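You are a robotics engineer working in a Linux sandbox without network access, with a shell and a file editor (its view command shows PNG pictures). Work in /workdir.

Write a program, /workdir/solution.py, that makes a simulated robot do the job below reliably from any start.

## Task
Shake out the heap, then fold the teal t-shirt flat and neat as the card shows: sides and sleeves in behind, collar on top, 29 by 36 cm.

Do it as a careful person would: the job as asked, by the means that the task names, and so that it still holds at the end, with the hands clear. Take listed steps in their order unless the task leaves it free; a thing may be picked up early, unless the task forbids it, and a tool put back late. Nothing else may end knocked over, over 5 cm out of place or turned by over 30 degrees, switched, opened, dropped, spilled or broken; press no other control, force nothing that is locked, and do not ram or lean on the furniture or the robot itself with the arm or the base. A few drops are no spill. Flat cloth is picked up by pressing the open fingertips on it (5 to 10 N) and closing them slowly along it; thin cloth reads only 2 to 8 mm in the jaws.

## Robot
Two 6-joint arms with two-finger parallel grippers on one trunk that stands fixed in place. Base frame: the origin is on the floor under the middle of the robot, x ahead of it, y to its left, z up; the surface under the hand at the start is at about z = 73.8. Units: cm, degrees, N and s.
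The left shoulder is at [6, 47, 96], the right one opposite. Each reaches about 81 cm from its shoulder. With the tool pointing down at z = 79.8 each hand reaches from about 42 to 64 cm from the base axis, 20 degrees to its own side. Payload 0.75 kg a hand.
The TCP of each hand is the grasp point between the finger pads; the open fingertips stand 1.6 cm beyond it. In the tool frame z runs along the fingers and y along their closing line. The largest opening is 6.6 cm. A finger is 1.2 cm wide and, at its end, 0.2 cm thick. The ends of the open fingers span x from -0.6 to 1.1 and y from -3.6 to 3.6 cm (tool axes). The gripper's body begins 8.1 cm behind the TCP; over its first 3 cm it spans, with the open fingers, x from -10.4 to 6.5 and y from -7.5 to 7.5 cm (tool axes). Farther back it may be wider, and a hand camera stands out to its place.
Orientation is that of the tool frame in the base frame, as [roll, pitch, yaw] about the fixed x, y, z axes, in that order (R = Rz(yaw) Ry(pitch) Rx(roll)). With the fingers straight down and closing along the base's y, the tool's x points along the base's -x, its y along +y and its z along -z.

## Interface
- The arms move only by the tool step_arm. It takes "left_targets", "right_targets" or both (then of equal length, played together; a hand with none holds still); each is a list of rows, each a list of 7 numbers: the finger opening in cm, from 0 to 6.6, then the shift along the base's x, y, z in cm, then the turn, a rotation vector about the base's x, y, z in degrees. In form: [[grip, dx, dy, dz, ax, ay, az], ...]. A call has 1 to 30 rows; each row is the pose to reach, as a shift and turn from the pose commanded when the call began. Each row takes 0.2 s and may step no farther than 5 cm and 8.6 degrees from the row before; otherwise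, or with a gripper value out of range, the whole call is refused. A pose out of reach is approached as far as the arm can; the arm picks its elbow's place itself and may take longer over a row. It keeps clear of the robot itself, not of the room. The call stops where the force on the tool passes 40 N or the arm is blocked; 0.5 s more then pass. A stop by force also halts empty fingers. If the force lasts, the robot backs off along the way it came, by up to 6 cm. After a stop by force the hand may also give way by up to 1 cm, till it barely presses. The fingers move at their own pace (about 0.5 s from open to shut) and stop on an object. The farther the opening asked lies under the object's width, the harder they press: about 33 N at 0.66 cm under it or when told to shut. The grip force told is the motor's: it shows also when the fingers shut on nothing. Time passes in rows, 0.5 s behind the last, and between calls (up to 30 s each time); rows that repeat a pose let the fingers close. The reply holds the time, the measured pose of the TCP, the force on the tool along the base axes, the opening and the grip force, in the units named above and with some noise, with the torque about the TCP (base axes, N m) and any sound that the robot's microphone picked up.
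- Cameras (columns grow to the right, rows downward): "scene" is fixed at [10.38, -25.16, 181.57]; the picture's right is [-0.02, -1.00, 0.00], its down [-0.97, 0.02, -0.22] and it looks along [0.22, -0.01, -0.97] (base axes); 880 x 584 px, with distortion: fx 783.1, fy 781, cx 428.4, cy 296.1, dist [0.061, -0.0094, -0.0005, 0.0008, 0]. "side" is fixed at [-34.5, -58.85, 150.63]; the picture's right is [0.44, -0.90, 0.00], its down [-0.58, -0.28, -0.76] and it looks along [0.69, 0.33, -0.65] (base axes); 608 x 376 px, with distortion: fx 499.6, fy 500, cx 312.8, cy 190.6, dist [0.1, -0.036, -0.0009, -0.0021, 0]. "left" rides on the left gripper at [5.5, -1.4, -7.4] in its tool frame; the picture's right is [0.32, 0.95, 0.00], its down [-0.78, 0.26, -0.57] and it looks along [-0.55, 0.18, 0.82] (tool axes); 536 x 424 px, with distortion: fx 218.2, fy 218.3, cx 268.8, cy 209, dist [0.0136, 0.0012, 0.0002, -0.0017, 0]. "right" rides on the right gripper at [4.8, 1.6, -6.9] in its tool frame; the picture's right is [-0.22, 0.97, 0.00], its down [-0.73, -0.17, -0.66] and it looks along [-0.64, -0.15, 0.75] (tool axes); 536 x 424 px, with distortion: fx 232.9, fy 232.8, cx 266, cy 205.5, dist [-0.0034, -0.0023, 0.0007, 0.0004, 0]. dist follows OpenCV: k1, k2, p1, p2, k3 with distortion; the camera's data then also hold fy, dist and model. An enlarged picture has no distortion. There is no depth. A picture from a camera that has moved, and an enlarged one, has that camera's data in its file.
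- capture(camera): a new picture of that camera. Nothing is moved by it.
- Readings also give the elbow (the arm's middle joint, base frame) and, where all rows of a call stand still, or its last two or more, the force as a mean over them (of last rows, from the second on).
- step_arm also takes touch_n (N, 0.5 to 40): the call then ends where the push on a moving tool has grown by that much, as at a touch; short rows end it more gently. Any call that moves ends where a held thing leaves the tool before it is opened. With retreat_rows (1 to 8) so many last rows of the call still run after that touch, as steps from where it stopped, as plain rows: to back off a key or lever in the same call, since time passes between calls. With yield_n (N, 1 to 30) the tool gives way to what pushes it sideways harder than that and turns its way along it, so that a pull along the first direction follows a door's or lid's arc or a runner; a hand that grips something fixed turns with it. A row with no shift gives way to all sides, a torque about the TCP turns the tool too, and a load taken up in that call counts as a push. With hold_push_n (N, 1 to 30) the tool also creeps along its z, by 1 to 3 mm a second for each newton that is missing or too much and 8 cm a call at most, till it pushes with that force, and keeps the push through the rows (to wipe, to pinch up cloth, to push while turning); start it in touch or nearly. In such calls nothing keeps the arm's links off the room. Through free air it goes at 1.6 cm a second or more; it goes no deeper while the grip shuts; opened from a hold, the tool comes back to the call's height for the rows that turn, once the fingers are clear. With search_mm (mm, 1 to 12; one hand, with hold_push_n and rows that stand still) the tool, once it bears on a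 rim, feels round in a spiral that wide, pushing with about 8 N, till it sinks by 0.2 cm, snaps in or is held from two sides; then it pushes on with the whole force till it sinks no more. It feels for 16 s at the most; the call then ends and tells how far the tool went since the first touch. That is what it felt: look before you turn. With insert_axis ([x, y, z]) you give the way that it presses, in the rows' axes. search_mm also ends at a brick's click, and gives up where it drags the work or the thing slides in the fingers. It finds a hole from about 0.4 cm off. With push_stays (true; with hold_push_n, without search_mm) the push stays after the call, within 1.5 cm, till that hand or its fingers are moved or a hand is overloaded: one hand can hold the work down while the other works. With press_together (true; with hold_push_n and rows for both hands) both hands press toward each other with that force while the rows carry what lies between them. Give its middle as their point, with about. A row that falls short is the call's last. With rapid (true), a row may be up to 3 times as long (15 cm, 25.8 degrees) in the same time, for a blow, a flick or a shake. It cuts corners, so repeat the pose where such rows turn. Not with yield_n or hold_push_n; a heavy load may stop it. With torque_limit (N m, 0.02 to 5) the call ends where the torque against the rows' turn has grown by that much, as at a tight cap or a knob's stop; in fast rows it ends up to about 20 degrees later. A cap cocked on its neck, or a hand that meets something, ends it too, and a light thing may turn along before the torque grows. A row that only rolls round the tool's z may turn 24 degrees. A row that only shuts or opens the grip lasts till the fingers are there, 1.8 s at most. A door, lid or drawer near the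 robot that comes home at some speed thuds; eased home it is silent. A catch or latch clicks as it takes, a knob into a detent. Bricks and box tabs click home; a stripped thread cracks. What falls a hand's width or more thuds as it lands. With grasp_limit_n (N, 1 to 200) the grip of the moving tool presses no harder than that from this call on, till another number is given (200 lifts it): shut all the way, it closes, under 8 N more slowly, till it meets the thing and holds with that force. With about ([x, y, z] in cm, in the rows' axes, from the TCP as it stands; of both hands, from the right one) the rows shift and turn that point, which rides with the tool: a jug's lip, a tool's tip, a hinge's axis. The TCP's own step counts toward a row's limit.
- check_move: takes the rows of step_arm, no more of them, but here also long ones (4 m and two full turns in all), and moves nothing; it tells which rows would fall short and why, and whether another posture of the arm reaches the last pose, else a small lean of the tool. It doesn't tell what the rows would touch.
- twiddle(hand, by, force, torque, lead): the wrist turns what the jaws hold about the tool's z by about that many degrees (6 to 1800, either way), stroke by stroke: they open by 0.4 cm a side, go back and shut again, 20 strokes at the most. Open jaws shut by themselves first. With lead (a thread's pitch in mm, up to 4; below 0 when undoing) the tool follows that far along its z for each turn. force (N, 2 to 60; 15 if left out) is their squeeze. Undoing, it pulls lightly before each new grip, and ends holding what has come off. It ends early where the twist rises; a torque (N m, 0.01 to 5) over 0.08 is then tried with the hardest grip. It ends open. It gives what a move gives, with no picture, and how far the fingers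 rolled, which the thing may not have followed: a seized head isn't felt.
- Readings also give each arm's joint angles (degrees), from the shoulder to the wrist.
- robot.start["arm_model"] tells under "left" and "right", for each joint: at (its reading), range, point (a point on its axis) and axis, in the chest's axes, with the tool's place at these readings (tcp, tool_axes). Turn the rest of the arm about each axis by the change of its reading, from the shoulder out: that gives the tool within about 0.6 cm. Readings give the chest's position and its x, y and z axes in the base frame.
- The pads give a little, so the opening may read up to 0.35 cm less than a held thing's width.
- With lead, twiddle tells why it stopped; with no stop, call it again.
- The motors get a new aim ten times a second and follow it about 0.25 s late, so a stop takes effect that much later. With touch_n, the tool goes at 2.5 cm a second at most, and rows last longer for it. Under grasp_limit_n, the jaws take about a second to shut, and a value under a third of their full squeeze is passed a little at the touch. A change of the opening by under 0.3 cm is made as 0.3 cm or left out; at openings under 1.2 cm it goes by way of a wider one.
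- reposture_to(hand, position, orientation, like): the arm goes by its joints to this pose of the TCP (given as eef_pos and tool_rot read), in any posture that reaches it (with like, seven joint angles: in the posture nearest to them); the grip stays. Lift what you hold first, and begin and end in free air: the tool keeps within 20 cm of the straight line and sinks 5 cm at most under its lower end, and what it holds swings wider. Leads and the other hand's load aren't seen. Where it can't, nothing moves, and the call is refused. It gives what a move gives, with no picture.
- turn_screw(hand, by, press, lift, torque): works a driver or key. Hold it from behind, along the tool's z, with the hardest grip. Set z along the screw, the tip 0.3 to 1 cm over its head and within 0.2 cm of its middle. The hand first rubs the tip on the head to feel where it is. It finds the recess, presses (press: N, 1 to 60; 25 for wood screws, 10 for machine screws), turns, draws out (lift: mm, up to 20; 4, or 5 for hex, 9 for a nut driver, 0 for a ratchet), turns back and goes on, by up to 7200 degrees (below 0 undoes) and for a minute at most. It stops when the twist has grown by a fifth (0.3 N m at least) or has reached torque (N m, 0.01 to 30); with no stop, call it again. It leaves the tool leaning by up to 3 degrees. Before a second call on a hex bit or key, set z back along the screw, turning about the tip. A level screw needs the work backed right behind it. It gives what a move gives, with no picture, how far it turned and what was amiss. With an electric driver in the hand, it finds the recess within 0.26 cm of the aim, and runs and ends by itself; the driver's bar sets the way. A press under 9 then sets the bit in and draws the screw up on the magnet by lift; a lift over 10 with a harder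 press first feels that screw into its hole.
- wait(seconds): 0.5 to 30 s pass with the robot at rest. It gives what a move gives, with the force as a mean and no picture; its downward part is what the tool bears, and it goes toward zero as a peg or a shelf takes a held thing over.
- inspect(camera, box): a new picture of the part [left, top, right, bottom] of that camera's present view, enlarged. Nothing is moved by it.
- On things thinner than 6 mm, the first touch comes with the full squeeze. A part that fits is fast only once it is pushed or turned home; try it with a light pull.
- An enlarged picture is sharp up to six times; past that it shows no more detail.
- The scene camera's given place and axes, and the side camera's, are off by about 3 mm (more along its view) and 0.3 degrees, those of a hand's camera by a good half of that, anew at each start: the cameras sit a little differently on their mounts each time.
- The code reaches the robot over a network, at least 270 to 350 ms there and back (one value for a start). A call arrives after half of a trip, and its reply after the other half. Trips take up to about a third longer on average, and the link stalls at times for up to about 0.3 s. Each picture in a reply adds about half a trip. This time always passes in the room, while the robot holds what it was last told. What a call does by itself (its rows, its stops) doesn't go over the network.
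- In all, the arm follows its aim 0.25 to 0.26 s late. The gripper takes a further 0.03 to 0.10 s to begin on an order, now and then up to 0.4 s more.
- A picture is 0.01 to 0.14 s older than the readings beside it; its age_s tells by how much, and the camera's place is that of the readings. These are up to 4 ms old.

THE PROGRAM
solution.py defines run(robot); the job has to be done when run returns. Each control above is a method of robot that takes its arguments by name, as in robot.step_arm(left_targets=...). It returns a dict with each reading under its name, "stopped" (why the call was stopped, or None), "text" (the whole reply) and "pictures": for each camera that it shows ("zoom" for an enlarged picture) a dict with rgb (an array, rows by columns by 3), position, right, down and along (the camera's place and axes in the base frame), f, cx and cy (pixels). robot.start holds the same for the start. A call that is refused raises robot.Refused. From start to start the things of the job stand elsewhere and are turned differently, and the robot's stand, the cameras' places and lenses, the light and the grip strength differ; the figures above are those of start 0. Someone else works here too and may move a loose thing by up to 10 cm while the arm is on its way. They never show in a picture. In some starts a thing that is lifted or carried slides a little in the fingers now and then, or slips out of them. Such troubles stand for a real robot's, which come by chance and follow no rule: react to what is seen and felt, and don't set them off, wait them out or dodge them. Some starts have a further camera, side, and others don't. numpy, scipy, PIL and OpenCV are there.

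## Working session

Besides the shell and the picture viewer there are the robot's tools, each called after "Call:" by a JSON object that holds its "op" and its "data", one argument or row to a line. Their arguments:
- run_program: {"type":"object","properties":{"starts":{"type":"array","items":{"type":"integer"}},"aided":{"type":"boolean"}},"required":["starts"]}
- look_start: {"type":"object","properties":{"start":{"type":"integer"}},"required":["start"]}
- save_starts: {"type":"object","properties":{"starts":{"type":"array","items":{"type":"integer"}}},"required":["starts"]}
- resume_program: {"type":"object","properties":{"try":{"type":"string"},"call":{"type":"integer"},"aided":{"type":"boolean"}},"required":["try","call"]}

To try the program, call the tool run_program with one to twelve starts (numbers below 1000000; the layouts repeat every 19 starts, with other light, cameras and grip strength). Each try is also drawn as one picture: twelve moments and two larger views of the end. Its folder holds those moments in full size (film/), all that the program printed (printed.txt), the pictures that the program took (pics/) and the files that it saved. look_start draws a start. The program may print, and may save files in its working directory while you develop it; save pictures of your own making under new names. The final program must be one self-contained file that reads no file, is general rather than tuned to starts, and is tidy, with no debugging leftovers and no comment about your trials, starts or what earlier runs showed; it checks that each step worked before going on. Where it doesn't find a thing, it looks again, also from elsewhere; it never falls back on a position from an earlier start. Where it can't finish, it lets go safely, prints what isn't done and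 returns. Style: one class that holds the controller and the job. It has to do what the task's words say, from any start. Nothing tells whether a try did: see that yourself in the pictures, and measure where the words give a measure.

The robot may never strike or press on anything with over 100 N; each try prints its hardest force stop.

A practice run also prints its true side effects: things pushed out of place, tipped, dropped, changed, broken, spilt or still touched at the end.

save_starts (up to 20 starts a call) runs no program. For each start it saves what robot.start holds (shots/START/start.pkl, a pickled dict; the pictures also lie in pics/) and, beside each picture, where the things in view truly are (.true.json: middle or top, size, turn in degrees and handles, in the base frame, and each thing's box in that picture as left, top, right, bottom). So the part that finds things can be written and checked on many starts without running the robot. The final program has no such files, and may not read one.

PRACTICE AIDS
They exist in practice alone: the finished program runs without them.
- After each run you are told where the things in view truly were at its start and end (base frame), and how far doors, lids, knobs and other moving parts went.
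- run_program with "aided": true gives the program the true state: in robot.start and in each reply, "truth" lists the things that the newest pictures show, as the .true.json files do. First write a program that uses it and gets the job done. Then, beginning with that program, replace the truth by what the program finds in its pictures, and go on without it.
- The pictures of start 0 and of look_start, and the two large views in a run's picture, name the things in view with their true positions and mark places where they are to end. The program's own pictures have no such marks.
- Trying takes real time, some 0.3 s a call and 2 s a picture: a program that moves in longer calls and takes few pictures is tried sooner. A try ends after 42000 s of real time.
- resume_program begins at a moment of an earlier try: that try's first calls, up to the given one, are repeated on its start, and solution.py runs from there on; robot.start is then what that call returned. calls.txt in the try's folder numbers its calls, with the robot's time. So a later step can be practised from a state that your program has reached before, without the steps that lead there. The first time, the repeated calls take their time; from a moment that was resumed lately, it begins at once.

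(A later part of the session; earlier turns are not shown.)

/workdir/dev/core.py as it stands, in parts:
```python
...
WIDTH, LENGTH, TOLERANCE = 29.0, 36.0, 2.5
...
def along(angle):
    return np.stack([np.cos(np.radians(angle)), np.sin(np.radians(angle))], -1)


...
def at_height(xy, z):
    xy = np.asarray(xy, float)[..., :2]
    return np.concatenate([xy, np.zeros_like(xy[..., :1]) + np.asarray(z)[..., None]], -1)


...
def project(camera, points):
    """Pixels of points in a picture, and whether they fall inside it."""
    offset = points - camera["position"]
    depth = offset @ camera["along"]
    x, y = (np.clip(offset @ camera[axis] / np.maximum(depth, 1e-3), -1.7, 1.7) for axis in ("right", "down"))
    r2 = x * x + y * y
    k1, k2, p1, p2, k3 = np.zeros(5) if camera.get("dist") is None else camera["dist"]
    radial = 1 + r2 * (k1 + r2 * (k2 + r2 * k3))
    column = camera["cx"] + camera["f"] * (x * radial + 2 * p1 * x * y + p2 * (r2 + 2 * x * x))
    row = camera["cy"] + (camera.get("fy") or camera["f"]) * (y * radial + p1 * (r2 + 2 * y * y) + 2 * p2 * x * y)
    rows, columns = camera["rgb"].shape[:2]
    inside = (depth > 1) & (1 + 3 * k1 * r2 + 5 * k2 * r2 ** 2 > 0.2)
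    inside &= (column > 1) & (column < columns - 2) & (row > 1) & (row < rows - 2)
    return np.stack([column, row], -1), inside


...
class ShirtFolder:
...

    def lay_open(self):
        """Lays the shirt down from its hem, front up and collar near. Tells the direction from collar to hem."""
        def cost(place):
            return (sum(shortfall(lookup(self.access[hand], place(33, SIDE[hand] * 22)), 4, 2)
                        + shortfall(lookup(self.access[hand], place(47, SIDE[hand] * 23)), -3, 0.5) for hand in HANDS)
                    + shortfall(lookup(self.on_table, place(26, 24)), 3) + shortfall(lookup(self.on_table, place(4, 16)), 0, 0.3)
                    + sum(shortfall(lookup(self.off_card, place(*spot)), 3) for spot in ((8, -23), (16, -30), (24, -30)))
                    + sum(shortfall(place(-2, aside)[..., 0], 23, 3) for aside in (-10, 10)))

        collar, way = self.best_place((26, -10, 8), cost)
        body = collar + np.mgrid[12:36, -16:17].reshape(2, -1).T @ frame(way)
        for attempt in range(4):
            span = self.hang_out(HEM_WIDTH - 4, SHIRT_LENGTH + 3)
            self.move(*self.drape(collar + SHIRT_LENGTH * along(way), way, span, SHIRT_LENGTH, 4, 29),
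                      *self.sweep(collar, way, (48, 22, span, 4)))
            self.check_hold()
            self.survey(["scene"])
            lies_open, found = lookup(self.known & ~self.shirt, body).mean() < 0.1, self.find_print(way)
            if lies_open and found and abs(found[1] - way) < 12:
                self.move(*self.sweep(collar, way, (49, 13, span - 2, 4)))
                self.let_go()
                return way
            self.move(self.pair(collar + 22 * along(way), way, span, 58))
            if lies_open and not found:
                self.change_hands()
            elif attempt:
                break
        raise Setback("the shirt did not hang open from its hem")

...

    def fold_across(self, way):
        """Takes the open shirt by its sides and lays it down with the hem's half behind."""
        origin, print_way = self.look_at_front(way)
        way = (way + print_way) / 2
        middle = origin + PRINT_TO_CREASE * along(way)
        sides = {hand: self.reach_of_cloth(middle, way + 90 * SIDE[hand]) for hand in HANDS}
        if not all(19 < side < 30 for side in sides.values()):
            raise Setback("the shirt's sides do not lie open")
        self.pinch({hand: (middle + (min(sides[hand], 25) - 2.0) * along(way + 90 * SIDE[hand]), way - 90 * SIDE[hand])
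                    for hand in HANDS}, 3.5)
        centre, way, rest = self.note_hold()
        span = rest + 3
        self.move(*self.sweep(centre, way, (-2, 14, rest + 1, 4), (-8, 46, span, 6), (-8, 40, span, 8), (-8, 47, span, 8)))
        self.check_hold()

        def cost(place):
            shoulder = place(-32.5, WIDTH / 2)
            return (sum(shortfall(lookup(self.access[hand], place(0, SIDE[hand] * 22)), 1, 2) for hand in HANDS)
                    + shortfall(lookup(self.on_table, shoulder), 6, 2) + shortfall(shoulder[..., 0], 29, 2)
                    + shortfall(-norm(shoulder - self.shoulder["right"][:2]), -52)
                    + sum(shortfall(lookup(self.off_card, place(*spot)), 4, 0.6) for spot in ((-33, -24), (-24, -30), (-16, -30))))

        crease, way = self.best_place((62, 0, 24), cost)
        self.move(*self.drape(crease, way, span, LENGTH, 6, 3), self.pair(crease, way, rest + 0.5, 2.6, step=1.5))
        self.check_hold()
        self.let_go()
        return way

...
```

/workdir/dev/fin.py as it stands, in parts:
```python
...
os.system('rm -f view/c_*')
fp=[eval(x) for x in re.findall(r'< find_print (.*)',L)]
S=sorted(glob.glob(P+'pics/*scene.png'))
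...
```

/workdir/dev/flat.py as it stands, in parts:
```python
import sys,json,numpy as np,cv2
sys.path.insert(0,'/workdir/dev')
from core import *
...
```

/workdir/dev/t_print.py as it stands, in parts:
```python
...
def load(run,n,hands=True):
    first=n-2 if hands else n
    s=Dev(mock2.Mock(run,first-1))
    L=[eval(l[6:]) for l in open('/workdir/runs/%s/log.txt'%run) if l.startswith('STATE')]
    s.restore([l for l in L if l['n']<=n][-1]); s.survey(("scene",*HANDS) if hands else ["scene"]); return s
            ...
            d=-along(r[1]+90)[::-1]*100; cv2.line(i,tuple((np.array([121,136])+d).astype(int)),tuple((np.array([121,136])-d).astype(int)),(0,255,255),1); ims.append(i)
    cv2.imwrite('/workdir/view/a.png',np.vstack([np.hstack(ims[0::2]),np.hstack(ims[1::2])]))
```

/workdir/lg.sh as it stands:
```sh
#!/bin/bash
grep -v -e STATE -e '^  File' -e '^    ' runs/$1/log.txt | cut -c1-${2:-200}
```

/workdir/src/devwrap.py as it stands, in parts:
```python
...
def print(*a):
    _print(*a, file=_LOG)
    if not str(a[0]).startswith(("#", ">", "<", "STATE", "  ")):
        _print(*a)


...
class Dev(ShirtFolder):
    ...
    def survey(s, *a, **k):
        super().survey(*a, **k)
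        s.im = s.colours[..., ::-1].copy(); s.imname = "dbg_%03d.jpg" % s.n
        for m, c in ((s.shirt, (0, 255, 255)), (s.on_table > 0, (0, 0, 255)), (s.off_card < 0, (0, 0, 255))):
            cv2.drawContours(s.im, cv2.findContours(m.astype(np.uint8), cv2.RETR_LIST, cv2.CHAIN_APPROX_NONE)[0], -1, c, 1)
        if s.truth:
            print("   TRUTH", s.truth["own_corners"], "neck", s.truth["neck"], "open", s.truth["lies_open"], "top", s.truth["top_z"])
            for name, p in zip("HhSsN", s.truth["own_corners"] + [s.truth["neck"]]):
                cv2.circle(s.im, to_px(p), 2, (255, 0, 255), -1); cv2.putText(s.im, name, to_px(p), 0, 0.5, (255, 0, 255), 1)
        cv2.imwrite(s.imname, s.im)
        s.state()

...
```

```bash
cd /workdir && cat dev/flat.py && cat > dev/ends.py <<'E'
"""ends.py RUNNO : half fold, parcel (top views with 5 cm dots) and side view for every start that ended"""
import sys,glob,re,os,pickle; sys.path.insert(0,'/workdir/dev')
import numpy as np, cv2
from core import *
def cap(f):
    rd,truth,st,cam=pickle.load(open(f,'rb')); cam['rgb']=cv2.imdecode(cam['rgb'],1)
    for k in ("position","right","down","along"): cam[k]=np.asarray(cam[k],float)
    return st,cam
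def top(f,o,w,h,b=22,k=8):
    st,cam=cap(f); A,Bb=np.meshgrid(np.arange(-23,21,1/k),np.arange(-b,b,1/k),indexing='ij')
    px,_=project(cam,at_height(np.array(o)+A[...,None]*along(w)+Bb[...,None]*along(w+90),st['table']+h))
    im=cv2.remap(cam['rgb'],px.astype(np.float32),None,cv2.INTER_CUBIC)
    cv2.rectangle(im,(int((b-14.5)*k),int(3.2*k)),(int((b+14.5)*k),int(39.2*k)),(0,0,255),1)
    return im
rows=[]
for P in sorted(glob.glob('/workdir/runs/%s_*/'%sys.argv[1]),key=lambda p:int(p.split('start')[-1][:-1])):
    if len(sys.argv)>2 and P.split('start')[-1][:-1] not in sys.argv[2:]: continue
    L=open(P+'log.txt').read().split('\n')
    if not any(l.startswith('< measure') for l in L): continue
    F={}
    for l in L:
        m=re.match(r'#(\d+) scene',l)
        if m: n=int(m[1])
        if l.startswith('> ') and l.split()[1] in('scoop','measure','fold_across','lay_open'): stage=l.split()[1]
        if l.startswith('< find_print'): F[stage]=(P+'cap_%03d_scene.pkl'%n,*eval(l[13:]))
    ims=[top(*F['scoop'],.6,30) if 'scoop' in F else np.zeros((352,480,3),np.uint8),top(*F['measure'],1.5)]
    cv2.putText(ims[0],P.split('start')[-1][:-1],(3,20),0,.7,(0,255,255),2); rows.append(np.hstack(ims))
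while len(rows)%2: rows.append(rows[0]*0)
cv2.imwrite('/workdir/view/a.png',np.vstack([np.hstack(rows[i:i+2]) for i in range(0,len(rows),2)]))
E
python3 dev/ends.py 033; ls runs/033_start3/film
```

```text
import sys,json,numpy as np,cv2
sys.path.insert(0,'/workdir/dev')
from core import *
def cam(f):
    c=json.load(open(f[:-4]+'.json')); c['rgb']=cv2.imread(f)[...,::-1].copy()
    for k in ("position","right","down","along"): c[k]=np.array(c[k],float)
    return c
def flat(c,centre,way,z=74.3,a=(-6,34),b=26,k=10):
    A,B=np.meshgrid(np.arange(a[0],a[1],1/k),np.arange(-b,b,1/k),indexing='ij')
    P=at_height(np.array(centre)+A[...,None]*along(way)+B[...,None]*along(way+90),z)
    im=cv2.remap(c['rgb'][...,::-1].copy(),project(c,P)[0].astype(np.float32),None,cv2.INTER_CUBIC)
    for i in range(-50,80,5):
        for j in range(-50,51,5): cv2.circle(im,(int((j+b)*k),int((i-a[0])*k)),1 if i or j else 3,(0,0,255),-1)
    return im
if __name__=='__main__':
    ims=[flat(cam('runs/015_start0/pics/056_scene.png'),(21,-13),13),flat(cam('runs/015_start0/pics/069_scene.png'),(31,-15),25),flat(cam('runs/020_start0/pics/090_scene.png'),(40,-26),70,75)]
    cv2.imwrite('view/a.png',np.hstack(ims))
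00_0s.png
01_12s.png
02_39s.png
03_65s.png
04_91s.png
05_117s.png
06_143s.png
07_167s.png
08_208s.png
09_277s.png
10_313s.png
11_355s.png
```

View /workdir/view/a.png

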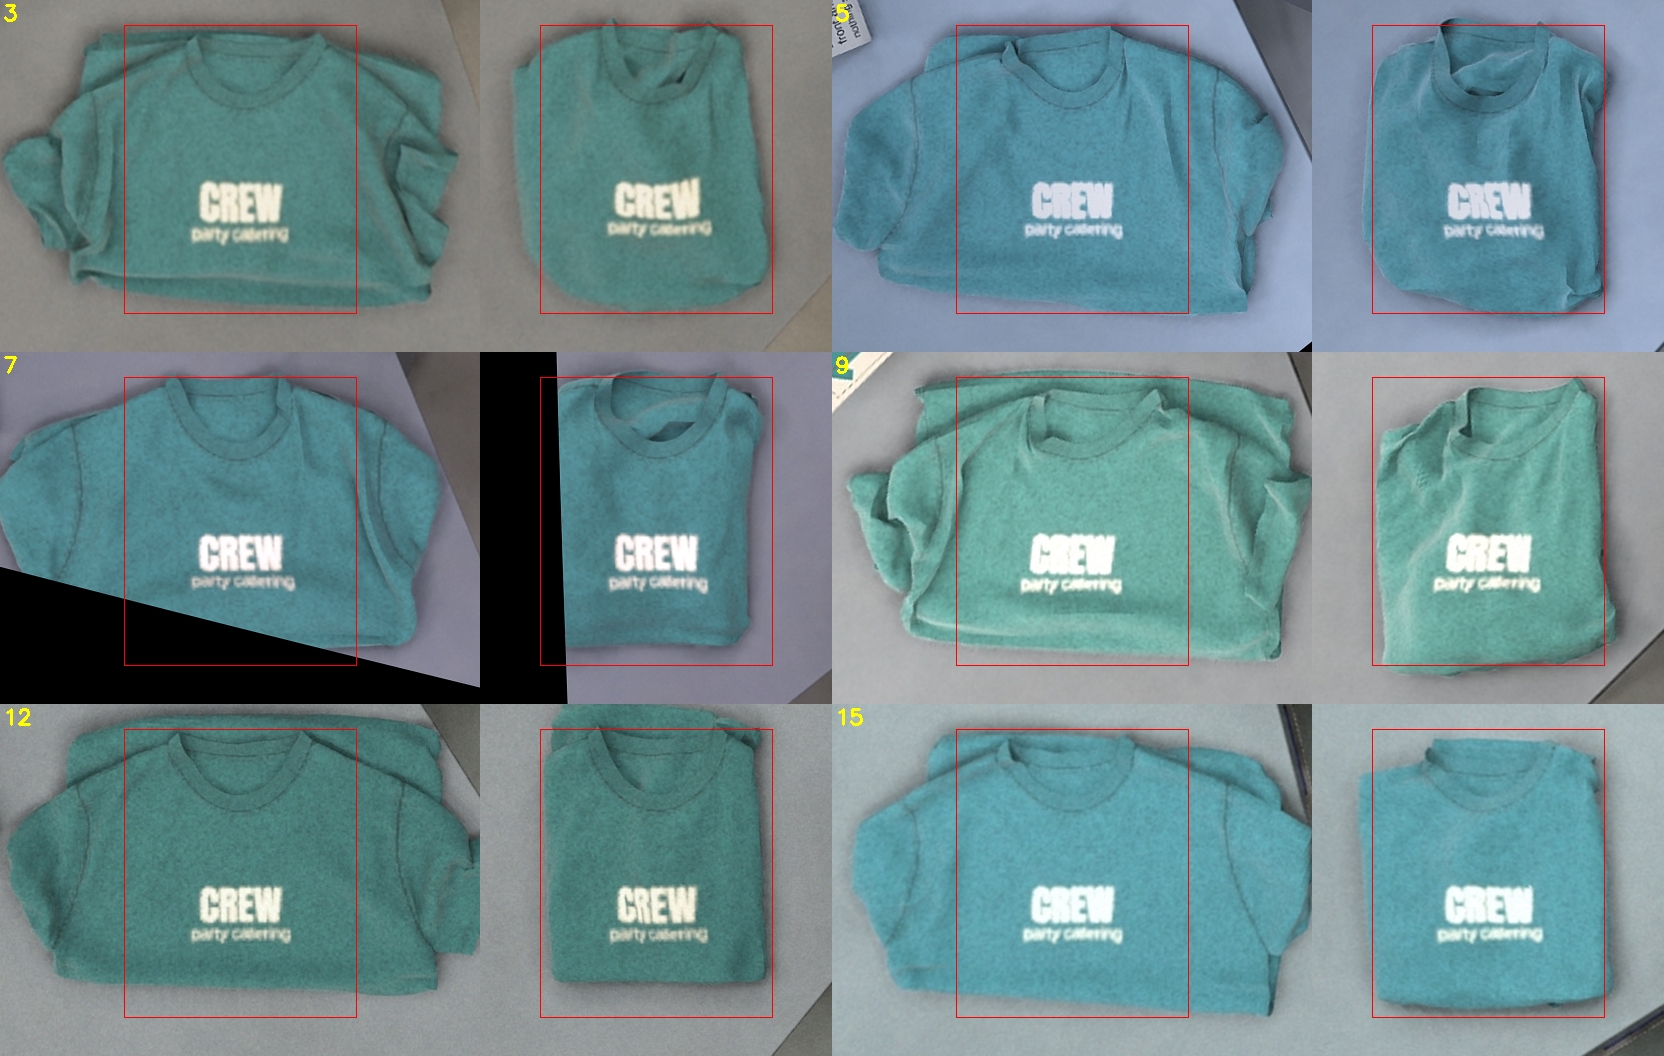

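```bash
cd /workdir && python3 - <<'E'
import cv2,glob,numpy as np
im=cv2.imread('runs/033_start9/film.png'); print(im.shape)
cv2.imwrite('view/a.png',cv2.resize(im,None,fx=.7,fy=.7,interpolation=cv2.INTER_AREA))
print(glob.glob('runs/033_*/cap*side*'))
E
cat > st.sh <<'E'
#!/bin/bash
# stage summary
for r in $(ls -d runs/$1_* | sort -t t -k3 -n); do echo -n "${r##*start}: "; awk '/^#/{split($1,a,"#"); n=a[2]} /^> (take_heap|spread|change_hands|lay_open|fold_across|scoop|fold_sides|look_closely|hang_out)/{printf "%s@%s ", substr($2,1,6), n} /^< (dangle|hang_out|is_hem)/{printf "[%s] ", $3} /^SET/{printf "SET "} /^END/{printf "END "}' $r/log.txt; echo; done
E
chmod +x st.sh; ./st.sh 033 | sed 's/hang_o@[0-9]* //g'
```

```text
(1000, 1280, 3)
['runs/033_start9/cap_152_side.pkl', 'runs/033_start5/cap_192_side.pkl', 'runs/033_start7/cap_233_side.pkl', 'runs/033_start12/cap_140_side.pkl', 'runs/033_start3/cap_165_side.pkl', 'runs/033_start15/cap_187_side.pkl']
0: take_h@5 [41.5] look_c@34 [72.0] spread@55 [75.6] [False] spread@76 [57.96] [False] look_c@96 look_c@104 SET 
1: take_h@5 [53.5] [79.0] look_c@44 look_c@52 SET SET SET SET SET SET 
2: take_h@5 [38.0] look_c@23 SET [39.0] look_c@31 SET [39.5] look_c@39 SET [38.5] look_c@47 SET [39.0] look_c@55 SET [39.5] look_c@63 SET [40.5] look_c@71 SET 
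3: take_h@5 [37.5] [78.0] spread@40 [76.0] [False] look_c@57 change@65 spread@80 [74.52] [False] spread@101 [74.52] [True] lay_op@121 [43.5] fold_a@129 scoop@142 fold_s@155 END 
5: take_h@5 [65.5] [60.5] [75.5] spread@51 [73.5] [False] change@68 spread@83 [74.52] [False] spread@104 [74.52] [True] lay_op@125 [46.98] change@133 [46.98] fold_a@157 scoop@170 fold_s@182 END 
7: take_h@5 [58.0] [72.0] spread@38 [75.6] [False] SET take_h@50 [64.5] [79.5] spread@84 [82.08] [False] change@103 spread@116 [57.96] [False] spread@132 [74.52] [False] spread@153 [69.0] [True] lay_op@171 [46.98] change@179 [43.5] fold_a@200 scoop@213 fold_s@223 END 
9: take_h@5 [45.5] [65.5] [74.5] spread@51 [78.3] [False] change@71 spread@88 [69.0] [True] lay_op@106 [46.98] fold_a@115 scoop@128 fold_s@142 END 
12: take_h@5 [32.0] [79.5] spread@40 [82.08] [False] change@61 spread@78 [69.0] [True] lay_op@96 [46.98] fold_a@105 scoop@118 fold_s@130 END 
13: take_h@5 [53.5] [75.0] spread@39 [78.84] [False] change@61 spread@74 [74.52] [False] spread@93 [69.0] [False] spread@113 [74.52] [False] SET 
15: take_h@5 [38.0] look_c@31 look_c@40 SET [39.5] [69.5] spread@78 [72.9] [False] change@99 spread@114 [74.52] [True] lay_op@133 [46.98] fold_a@142 look_c@154 scoop@165 fold_s@177 END 
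35: take_h@5 [36.0] [70.5] spread@42 [73.98] [False] change@61 spread@74 [74.52] [False] SET 
37: take_h@5 [40.0] [86.5] spread@41 [82.08] [False] change@60 SET 
```

View /workdir/view/a.png

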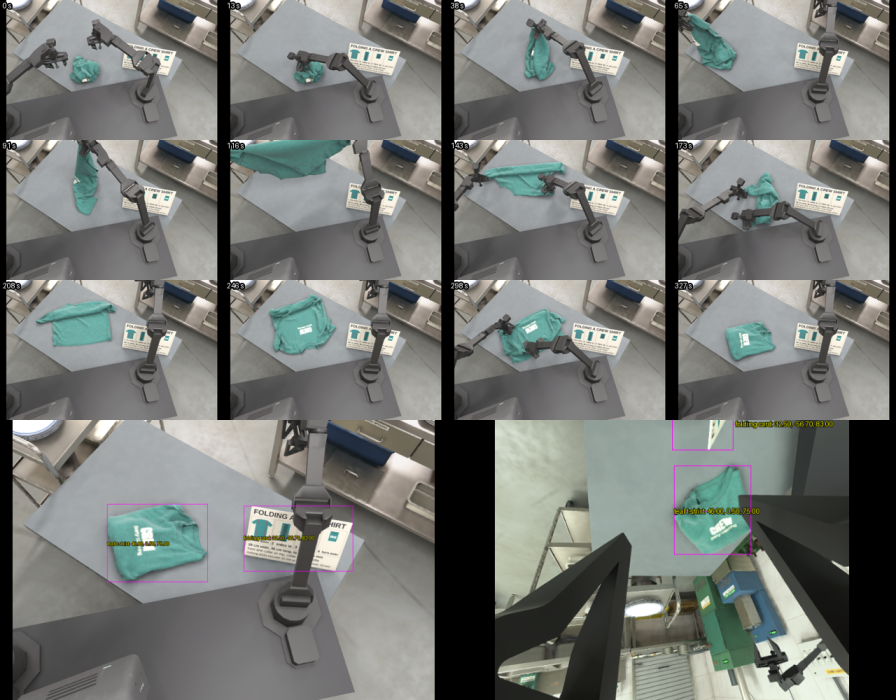

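```bash
cd /workdir && cat > dev/at.py <<'E'
"""at.py RUNNO PATTERN COLS WIDTH [starts]: the last survey image before each log line that matches"""
import sys,glob,re,os,cv2,numpy as np
ims=[]; cols,w=int(sys.argv[3]),int(sys.argv[4])
for P in sorted(glob.glob('/workdir/runs/%s_*/'%sys.argv[1]),key=lambda p:int(p.split('start')[-1][:-1])):
    k=P.split('start')[-1][:-1]
    if len(sys.argv)>5 and k not in sys.argv[5:]: continue
    last=None
    for l in open(P+'log.txt'):
        if l.startswith('STATE'): n=int(re.match(r"STATE {'n': (\d+)",l)[1])
        elif re.match(sys.argv[2],l) and n!=last:
            last=n; im=cv2.imread(P+'dbg_%03d.jpg'%n)[60:350,50:450]; im=cv2.resize(im,(w,int(w*290/400)),interpolation=cv2.INTER_AREA)
            cv2.putText(im,'%s@%d'%(k,n),(3,14),0,.5,(0,0,0),3); cv2.putText(im,'%s@%d'%(k,n),(3,14),0,.5,(0,255,255),1); ims.append(im)
while len(ims)%cols: ims.append(ims[0]*0)
cv2.imwrite('/workdir/view/a.png',np.vstack([np.hstack(ims[i:i+cols]) for i in range(0,len(ims),cols)]))
E
python3 dev/at.py 033 '< is_hem' 6 320
```

```text
(no output)
```

View /workdir/view/a.png

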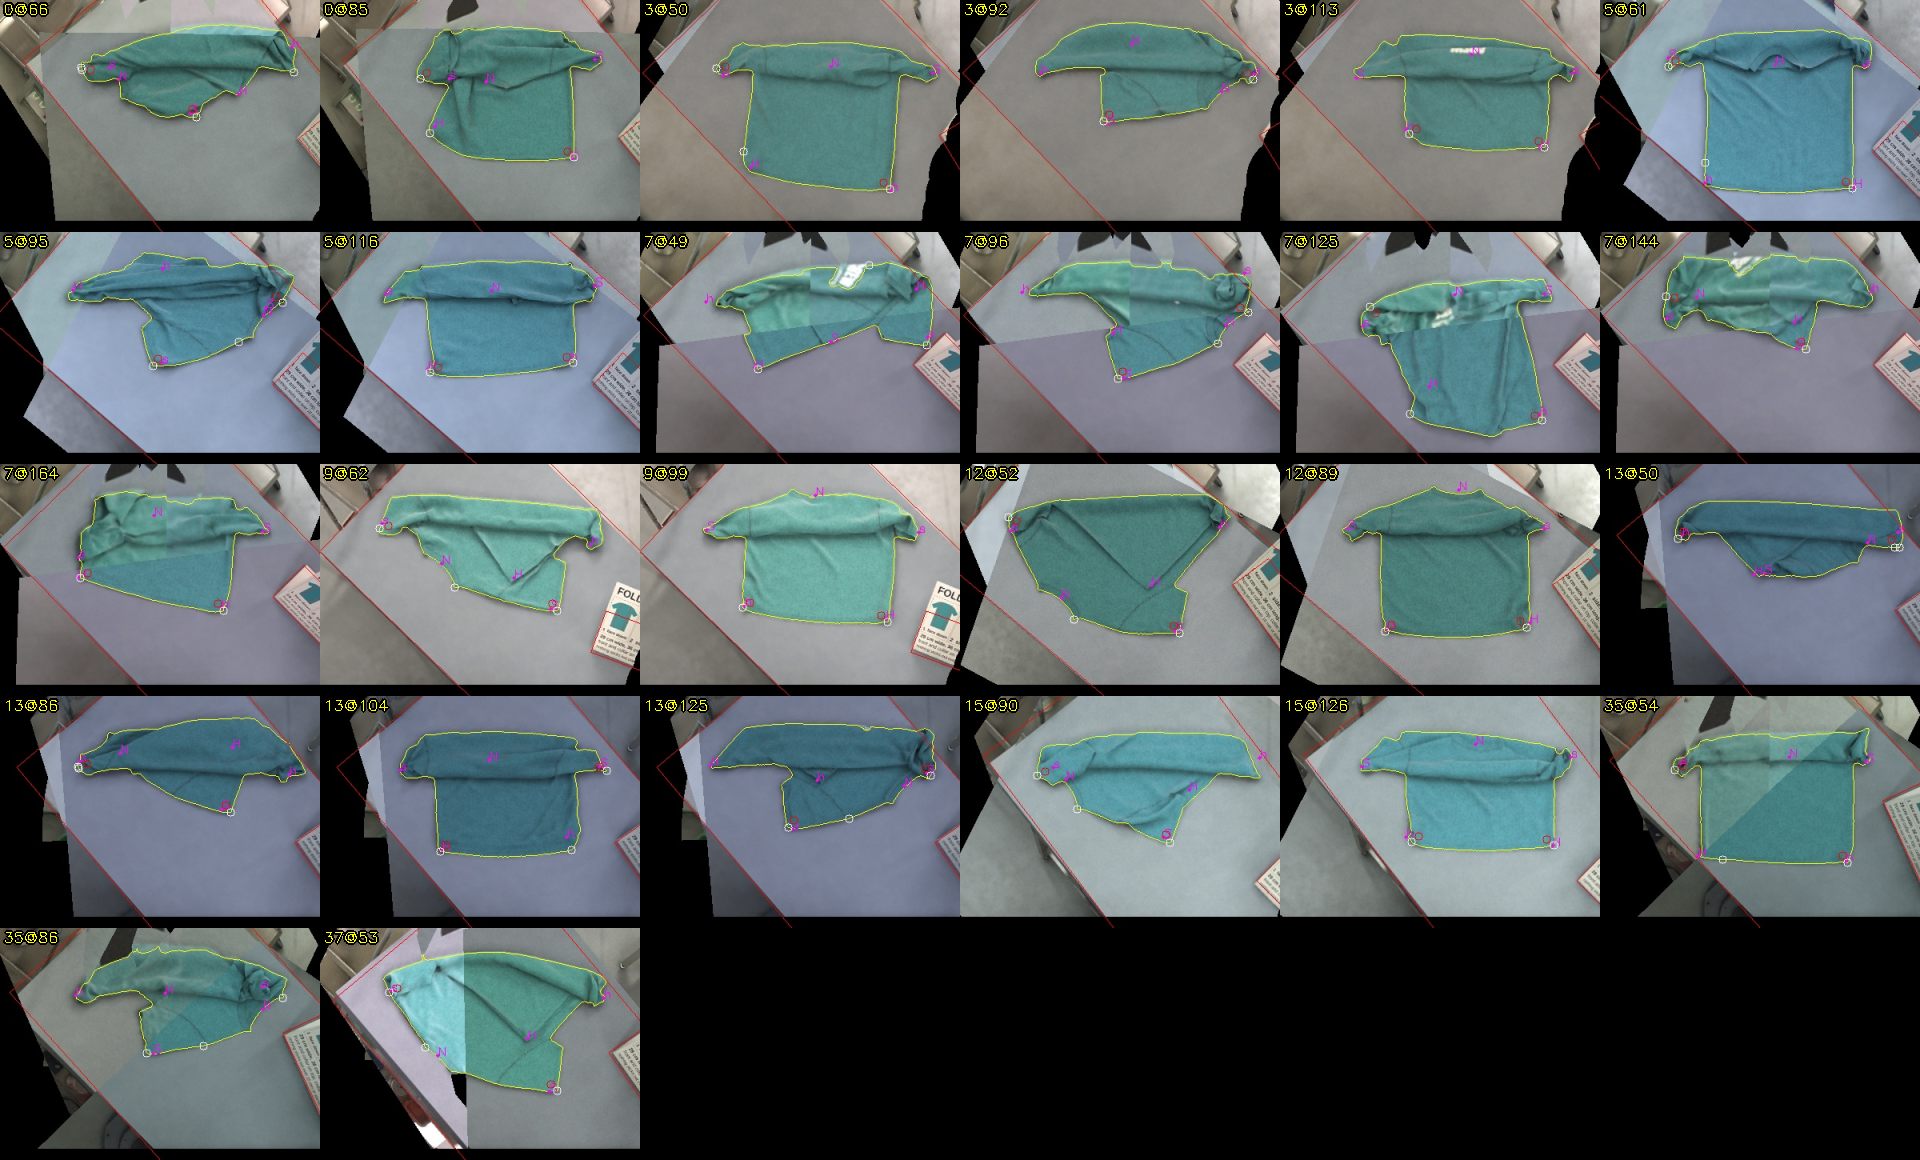

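```bash
cd /workdir && cat > dev/opens.py <<'E'
"""opens.py RUNNO: open lay (before cross pinch) and side view of the parcel"""
exec(open('/workdir/dev/ends.py').read().split('rows=[]')[0])
cols=[]
for P in sorted(glob.glob('/workdir/runs/%s_*/'%sys.argv[1]),key=lambda p:int(p.split('start')[-1][:-1])):
    if len(sys.argv)>2 and P.split('start')[-1][:-1] not in sys.argv[2:]: continue
    L=open(P+'log.txt').read().split('\n'); stage=None; F={}
    for l in L:
        if l.startswith('STATE'): n=int(re.match(r"STATE {'n': (\d+)",l)[1])
        if l.startswith('> ') and l.split()[1] in('scoop','measure','fold_across','lay_open'): stage=l.split()[1]
        if l.startswith('< find_print'): F[stage]=(n,*eval(l[13:]))
    if 'fold_across' not in F: continue
    a=cv2.imread(P+'dbg_%03d.jpg'%F['fold_across'][0])[60:350,120:440]; cv2.putText(a,P.split('start')[-1][:-1],(3,20),0,.7,(0,255,255),2)
    out=[a]
    for name in ('side','left'):
        b=np.zeros((230,320,3),np.uint8); fs=sorted(glob.glob(P+'cap*%s.pkl'%name))
        if fs and 'measure' in F:
            st,cam=cap(fs[-1]); c=at_height(F['measure'][1],st['table']+2); px=project(cam,c)[0]; k=320/(52*cam['f']/((c-cam['position'])@cam['along']))
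            b=cv2.warpAffine(cam['rgb'],np.array([[k,0,160-k*px[0]],[0,k,115-k*px[1]]]),(320,230),flags=cv2.INTER_CUBIC)
        out.append(b)
    cols.append(np.vstack(out[:2]))
while len(cols)>6 and len(cols)%6: cols.append(cols[0]*0)
cv2.imwrite('/workdir/view/a.png',np.vstack([np.hstack(cols[i:i+6]) for i in range(0,len(cols),6)]))
E
python3 dev/opens.py 033; for s in 3 5 7 9 12 15; do echo "== $s"; sed -n '/^> fold_across/,$p' runs/033_start$s/log.txt | grep -e '^< reach' -e '^< note' -e '^< offs' -e '^< find_p' -e '^< best' -e '^> [sfm]' | sed 's/< reach_of_cloth//; s/< offset_seen/o/; s/< find_print/P/; s/< note_hold/N/; s/< best_place/B/; s/^> /\n/' | tr '\n' ' '; echo; done
```

```text
== 3
 fold_across 8.0 P [[53.89, -6.71], 8.0]  22.5  21.6 o [0.0, -0.4] o [-0.6, 0.4] N [[69.0, -3.93], 6.87, 39.27] B [[65.0, -4.0], 20.0]  scoop 20.0 P [[53.54, -9.75], 24.5]  18.2  15.3 o [0.2, 0.2] o [-0.6, 0.2]  fold_sides N [[48.38, 0.31], -64.6, 27.53] B [[38.0, -9.0], 6.0]  0.0  3.4  15.0  measure 96.0 P [[46.34, -6.65], 85.5]  12.4  12.5  12.5  12.7  12.9  13.0  12.8  13.2  12.9  13.1  13.0  12.2  16.5  16.8  16.9  17.2  17.3  17.1  16.9  16.9  17.0  15.9  14.4  12.0 
== 5
 fold_across 8.0 P [[51.95, -6.18], 11.0]  20.3  25.1 o [0.6, 0.0] o [0.4, -0.4] N [[68.14, -6.28], 7.53, 42.27] B [[64.0, -3.0], 18.0]  scoop 18.0 P [[50.36, -7.24], 23.5]  17.3  16.1 o [0.8, 0.4] o [0.2, 0.2]  fold_sides N [[47.13, 2.96], -67.07, 27.9] B [[37.0, -7.0], 2.0]  14.4  14.9  14.5  measure 92.0 P [[53.54, -5.42], 91.0]  14.6  13.9  12.9  12.9  13.0  13.7  13.7  13.7  14.0  14.0  14.3  14.3  14.7  15.0  15.0  14.9  14.9  15.1  15.4  15.6  15.6  14.3  13.0  9.9 
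== 7
 fold_across 6.0 P [[43.79, -5.55], 1.5]  19.4  23.7 o [-0.2, 0.4] o [0.0, 1.0] N [[59.39, -5.85], 4.44, 38.66] B [[64.0, -1.0], 22.0]  scoop 22.0 P [[49.74, -5.2], 21.5]  17.8  14.0 o [0.8, 0.4] o [0.2, 0.0]  fold_sides N [[45.6, 4.64], -67.16, 26.54] B [[37.0, -7.0], 2.0]  7.8  6.9  6.0  measure 92.0 P [[49.08, -6.13], 95.5]  11.9  11.4  11.3  11.0  11.0  11.3  11.5  11.6  11.6  12.0  12.4  11.1  14.2  14.7  15.1  14.7  14.5  14.5  14.4  15.5  14.5  14.9  14.3  13.3 
== 9
 fold_across 8.0 P [[51.41, -8.3], 7.0]  23.7  20.6 o [0.4, 0.0] o [0.0, -0.2] N [[66.67, -4.9], 6.18, 41.54] B [[64.0, -3.0], 20.0]  scoop 20.0 P [[52.68, -10.54], 24.5]  20.1  14.6 o [-1.0, -0.2] o [0.0, 0.2]  fold_sides N [[46.32, -1.67], -65.89, 27.56] B [[37.0, -7.0], 2.0]  0.0  13.2  13.0  measure 92.0 P [[46.41, -2.95], 91.0]  14.3  14.3  14.3  14.3  14.4  14.1  13.9  13.7  14.2  14.5  15.0  14.7  12.5  13.2  13.4  13.7  13.9  13.9  13.9  13.8  13.6  13.6  13.8  14.1 
== 12
 fold_across 8.0 P [[51.96, -7.17], 9.0]  22.8  23.0 o [0.2, -1.0] o [0.2, -0.4] N [[67.49, -5.54], 8.38, 42.11] B [[63.0, -3.0], 16.0]  scoop 16.0 P [[50.42, -6.66], 17.5]  21.8  12.6 o [0.8, -0.2] o [0.8, -0.2]  fold_sides N [[44.54, 2.41], -71.11, 28.1] B [[37.0, -7.0], 2.0]  12.6  12.7  0.0  measure 92.0 P [[45.38, -1.74], 89.0]  12.7  12.7  12.9  13.1  13.1  13.1  13.3  13.3  13.3  13.3  13.5  13.5  13.7  13.7  13.8  13.7  13.5  13.5  13.5  13.5  13.6  13.6  13.4  13.4 
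== 15
 fold_across 8.0 P [[50.53, -8.2], 9.5]  23.6  20.0 o [0.2, -4.0] o [0.2, 0.0] o [0.2, 0.4] N [[66.04, -4.36], 7.57, 40.02] B [[65.0, -4.0], 20.0]  scoop 20.0 P [[53.81, -11.5], 24.5]  17.4  15.1 o [-0.4, -0.2] o [-0.4, 1.2]  fold_sides N [[48.94, -1.27], -68.29, 25.47] B [[38.0, -11.0], 8.0]  0.0  15.2  0.0  measure 98.0 P [[47.19, -8.28], 96.0]  13.8  14.4  14.6  14.8  14.8  14.9  14.8  14.7  14.9  14.6  14.5  14.9  15.7  15.8  15.6  15.5  15.4  15.4  15.2  15.2  15.1  14.9  14.7  14.7 
```

View /workdir/view/a.png

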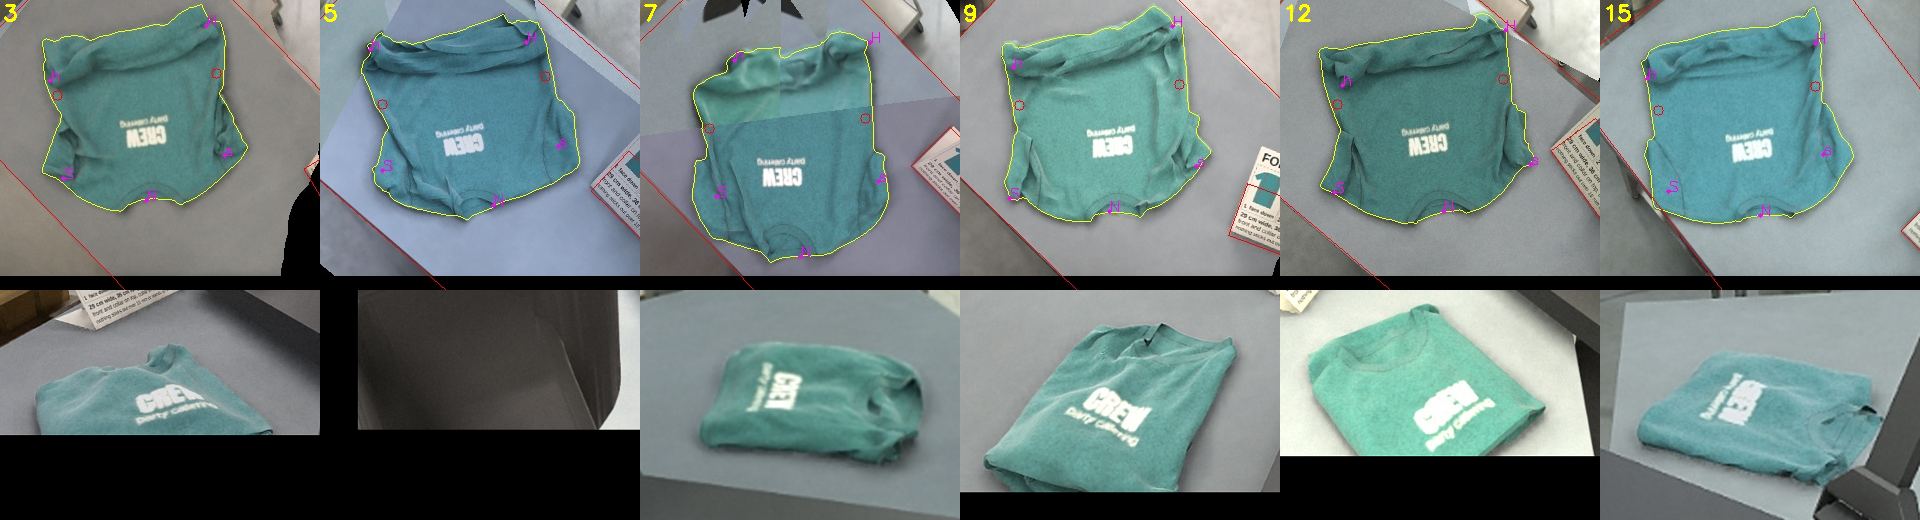

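```bash
cd /workdir && ./lg.sh 033_start1 170 | awk '/^#36/,/^#66/' | grep -v -e TRUTH -e '^#.. right' -e '^#.. scene'; echo; ./lg.sh 033_start0 200 | awk '/^#86/,/^#112/' | grep -v -e TRUTH -e '^#[0-9]* right' -e '^#[0-9]* left' | sed 's/| l .*| r/| r/'
```

```text
< dangle 79.0
> take_lowest left 79.0
#37 step_arm 56/1565 t=65.6 | l [64.9 26.5 126.1] e[0.5 -0.7 0.0] F[-4.0 1.3 -4.9] w0.38 g24 | r [46.4 -50.1 120.9] e[-1.6 1.9 -0.1] F[-2.7 0.2 -3.3] w6.58 g0 !! right ha
< find_tip [44.5, 14.75]
< find_tip [44.5, 14.75]
> pinch {'right': [[47.28, 15.09], 30]}
#39 step_arm 76/1648 t=70.2 | r [46.4 14.0 82.0] e[-0.3 -0.2 -0.5] F[1.3 1.0 0.4] w3.98 g0
< offset_seen [0.0, -3.2]
#41 step_arm 28/1681 t=72.1 | r [46.4 10.3 77.8] e[-0.3 -0.7 -1.6] F[-2.6 -4.1 1.0] w3.98 g0
#42 step_arm 45/1727 t=74.5 | r [47.4 12.2 77.3] e[0.7 1.2 -0.6] F[-2.7 -5.9 0.8] w3.98 g0
#43 step_arm 63/1790 t=77.8 | r [47.3 12.2 76.9] e[-0.1 -0.0 -0.4] F[-3.3 -5.3 1.0] w0.00 g19
#44 step_arm 27/1817 t=79.2 | r [47.1 12.0 79.7] e[-0.2 -0.2 -2.2] F[0.5 1.5 -2.3] w0.00 g19
> look_closely right [47.28, 15.09]
#45 step_arm 38/1855 t=81.2 | r [40.1 4.6 91.8] e[0.1 0.3 0.4] F[-2.1 -4.4 -1.4] w6.55 g0
< corner [43.2, 12.2]
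#47 step_arm 68/1930 t=84.9 | r [45.4 11.3 82.8] e[0.2 0.4 0.9] F[1.1 1.0 0.9] w4.65 g0
< offset_seen [-0.2, 0.8]
#49 step_arm 33/1970 t=86.8 | r [45.1 11.7 79.3] e[0.2 -0.0 0.5] F[-1.9 -2.0 0.7] w4.65 g0
#50 step_arm 46/2016 t=89.3 | r [45.8 12.9 77.6] e[0.8 1.2 -1.7] F[-2.8 -4.8 0.9] w4.65 g0
#51 step_arm 64/2080 t=92.6 | r [45.8 12.7 77.2] e[-0.0 -0.2 -0.4] F[-1.9 -3.5 0.7] w0.00 g19
#52 step_arm 26/2106 t=94.0 | r [45.6 12.6 80.0] e[-0.2 -0.1 -2.2] F[0.6 1.1 -1.6] w0.00 g19
> look_closely right [45.97, 11.58]
#53 step_arm 38/2144 t=96.0 | r [38.6 1.2 92.1] e[-0.0 0.4 0.9] F[-1.9 -3.5 -0.1] w6.57 g0
< corner [43.2, 10.8]
#55 step_arm 62/2212 t=99.8 | r [45.5 10.4 82.7] e[0.4 0.3 1.1] F[0.6 1.1 1.7] w5.37 g0
< offset_seen [0.0, 1.8]
#57 step_arm 33/2252 t=101.7 | r [45.3 11.9 79.0] e[0.1 -0.0 0.4] F[-2.6 -4.6 1.0] w5.37 g0
#58 step_arm 27/2279 t=103.3 | r [45.5 12.5 78.2] e[0.4 0.5 -0.8] F[-3.4 -4.6 1.9] w5.37 g0 !! right hand out of reach, approached as far as the arm can: row 4 (row 4: jo
#59 step_arm 23/2302 t=104.7 | r [45.1 11.9 77.0] e[0.0 -0.0 -2.0] F[1.4 2.7 -0.7] w5.37 g0
#60 step_arm 55/2357 t=107.9 | r [45.2 11.8 77.0] e[0.1 -0.0 -0.1] F[0.5 0.5 -1.4] w0.00 g18
#61 step_arm 28/2385 t=109.3 | r [45.3 11.8 81.1] e[0.1 -0.0 -0.8] F[0.3 1.5 -1.1] w0.00 g18
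SET 109 the right hand has no cloth in it ['hold_hem', 'hold_far_ends', 'take_lowest', 'pinch']
> hold_hem
> hold_far_ends
> dangle left
#63 step_arm 21/2413 t=110.8 | l [65.0 26.4 125.9] e[0.6 -0.8 -0.2] F[-3.7 0.8 -4.0] w0.36 g24
#64 step_arm 79/2491 t=114.6 | l [41.2 14.9 125.8] e[4.5 3.7 -30.2] F[-1.3 1.1 -3.3] w0.34 g24 | r [45.1 15.1 119.4] e[26.5 38.2 5.4] F[-1.1 -2.8 -0.8] w6.57 g0 !! stoppe
SET 115 stopped in row 15 (right hand): the force on the tool passed its limit ['hold_hem', 'hold_far_ends', 'dangle']
> hold_hem
> hold_far_ends
> dangle left
#66 step_arm 31/2528 t=116.6 | l [41.6 14.9 126.0] e[0.4 0.0 0.2] F[-2.1 1.4 -3.1] w0.34 g24

#86 step_arm 2/3044 t=168.0 | r [42.8 -29.6 80.9] e[-0.1 0.0 0.2] F[-0.5 0.6 0.5] w3.98 g0
< offset_seen [-0.6, -0.4]
< offset_seen [-0.4, -0.4]
#89 step_arm 8/3054 t=170.7 | r [42.1 -29.9 78.0] e[-0.3 0.1 0.2] F[1.1 -0.5 1.1] w3.98 g0
#90 step_arm 43/3096 t=173.1 | r [42.2 -30.2 76.0] e[-0.2 -0.1 -1.9] F[-1.1 -0.4 1.2] w3.98 g0
#91 step_arm 78/3174 t=177.4 | r [42.4 -30.2 75.8] e[0.2 0.0 -0.2] F[-1.0 0.3 0.5] w0.00 g26
#92 step_arm 28/3202 t=179.0 | r [42.0 -30.2 79.9] e[-0.4 -0.1 -0.9] F[0.2 0.2 -1.7] w0.00 g26
#93 step_arm 14/3216 t=180.1 | l [66.0 13.9 79.1] e[-0.5 0.3 -2.5] F[5.0 -2.3 -1.8] w0.62 g10
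#94 step_arm 13/3228 t=181.1 | l [66.0 13.9 79.1] e[-0.5 0.3 -2.5] F[5.4 -2.5 -1.4] w0.62 g10
#95 step_arm 14/3243 t=182.2 | l [66.0 13.9 79.1] e[-0.5 0.3 -2.5] F[4.7 -3.2 -2.2] w0.62 g10
#96 step_arm 14/3257 t=183.3 | l [66.0 13.9 79.1] e[-0.5 0.3 -2.5] F[5.0 -1.7 -2.5] w0.62 g10
> look_closely right [42.85, -29.65]
#97 step_arm 27/3284 t=185.4 | r [31.0 -35.0 89.9] e[-0.1 0.2 -0.0] F[2.1 0.4 -1.3] w6.60 g0
< corner [40.0, -32.8]
#99 step_arm 32/3321 t=188.3 | r [41.7 -30.5 81.0] e[-0.0 0.0 0.3] F[0.4 -0.2 0.9] w4.72 g0
< offset_seen [0.6, 0.6]
#101 step_arm 22/3349 t=190.4 | r [42.1 -30.1 77.8] e[-0.2 -0.1 0.1] F[-1.1 -0.7 1.0] w4.72 g0
#102 step_arm 31/3380 t=192.9 | r [42.3 -30.0 76.0] e[-0.0 -0.0 -1.8] F[-2.5 -1.5 0.9] w4.72 g0
#103 step_arm 44/3424 t=196.2 | r [42.4 -29.9 75.7] e[0.1 0.1 -0.2] F[-0.3 -0.3 0.1] w0.00 g26
#104 step_arm 19/3443 t=197.6 | r [42.2 -29.9 79.8] e[-0.2 -0.1 -0.9] F[-0.4 0.3 -1.8] w0.00 g26
> look_closely right [41.72, -30.54]
#105 step_arm 24/3467 t=199.7 | r [30.1 -35.5 89.8] e[0.2 0.4 0.2] F[1.8 1.0 0.1] w6.58 g0
< corner [40.0, -32.8]
#107 step_arm 34/3507 t=202.6 | r [41.8 -30.3 81.0] e[0.0 0.3 0.6] F[-0.6 0.2 1.3] w5.35 g0
< offset_seen [0.4, 0.4]
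#109 step_arm 27/3540 t=204.6 | r [41.9 -30.1 77.7] e[-0.3 0.0 0.4] F[-1.2 -1.2 1.5] w5.35 g0
#110 step_arm 39/3579 t=207.2 | r [42.4 -30.0 76.1] e[0.3 0.2 -1.6] F[-0.3 0.2 0.6] w5.35 g0
#111 step_arm 60/3639 t=210.9 | r [42.3 -30.0 75.7] e[-0.1 -0.0 -0.4] F[-1.0 -0.1 1.0] w0.00 g26
#112 step_arm 22/3661 t=212.3 | r [42.0 -30.2 79.9] e[-0.3 -0.2 -0.9] F[0.1 0.0 -0.8] w0.00 g25
```

```bash
cd /workdir && python3 dev/at.py 033 '(< find_tip|> look_closely|> pinch)' 6 300 1 2 15 0 && python3 - <<'E'
import cv2
im=cv2.imread('/workdir/view/a.png'); print(im.shape); cv2.imwrite('/workdir/view/a.png',im[:217*3])
E
```

```text
(868, 1800, 3)
```

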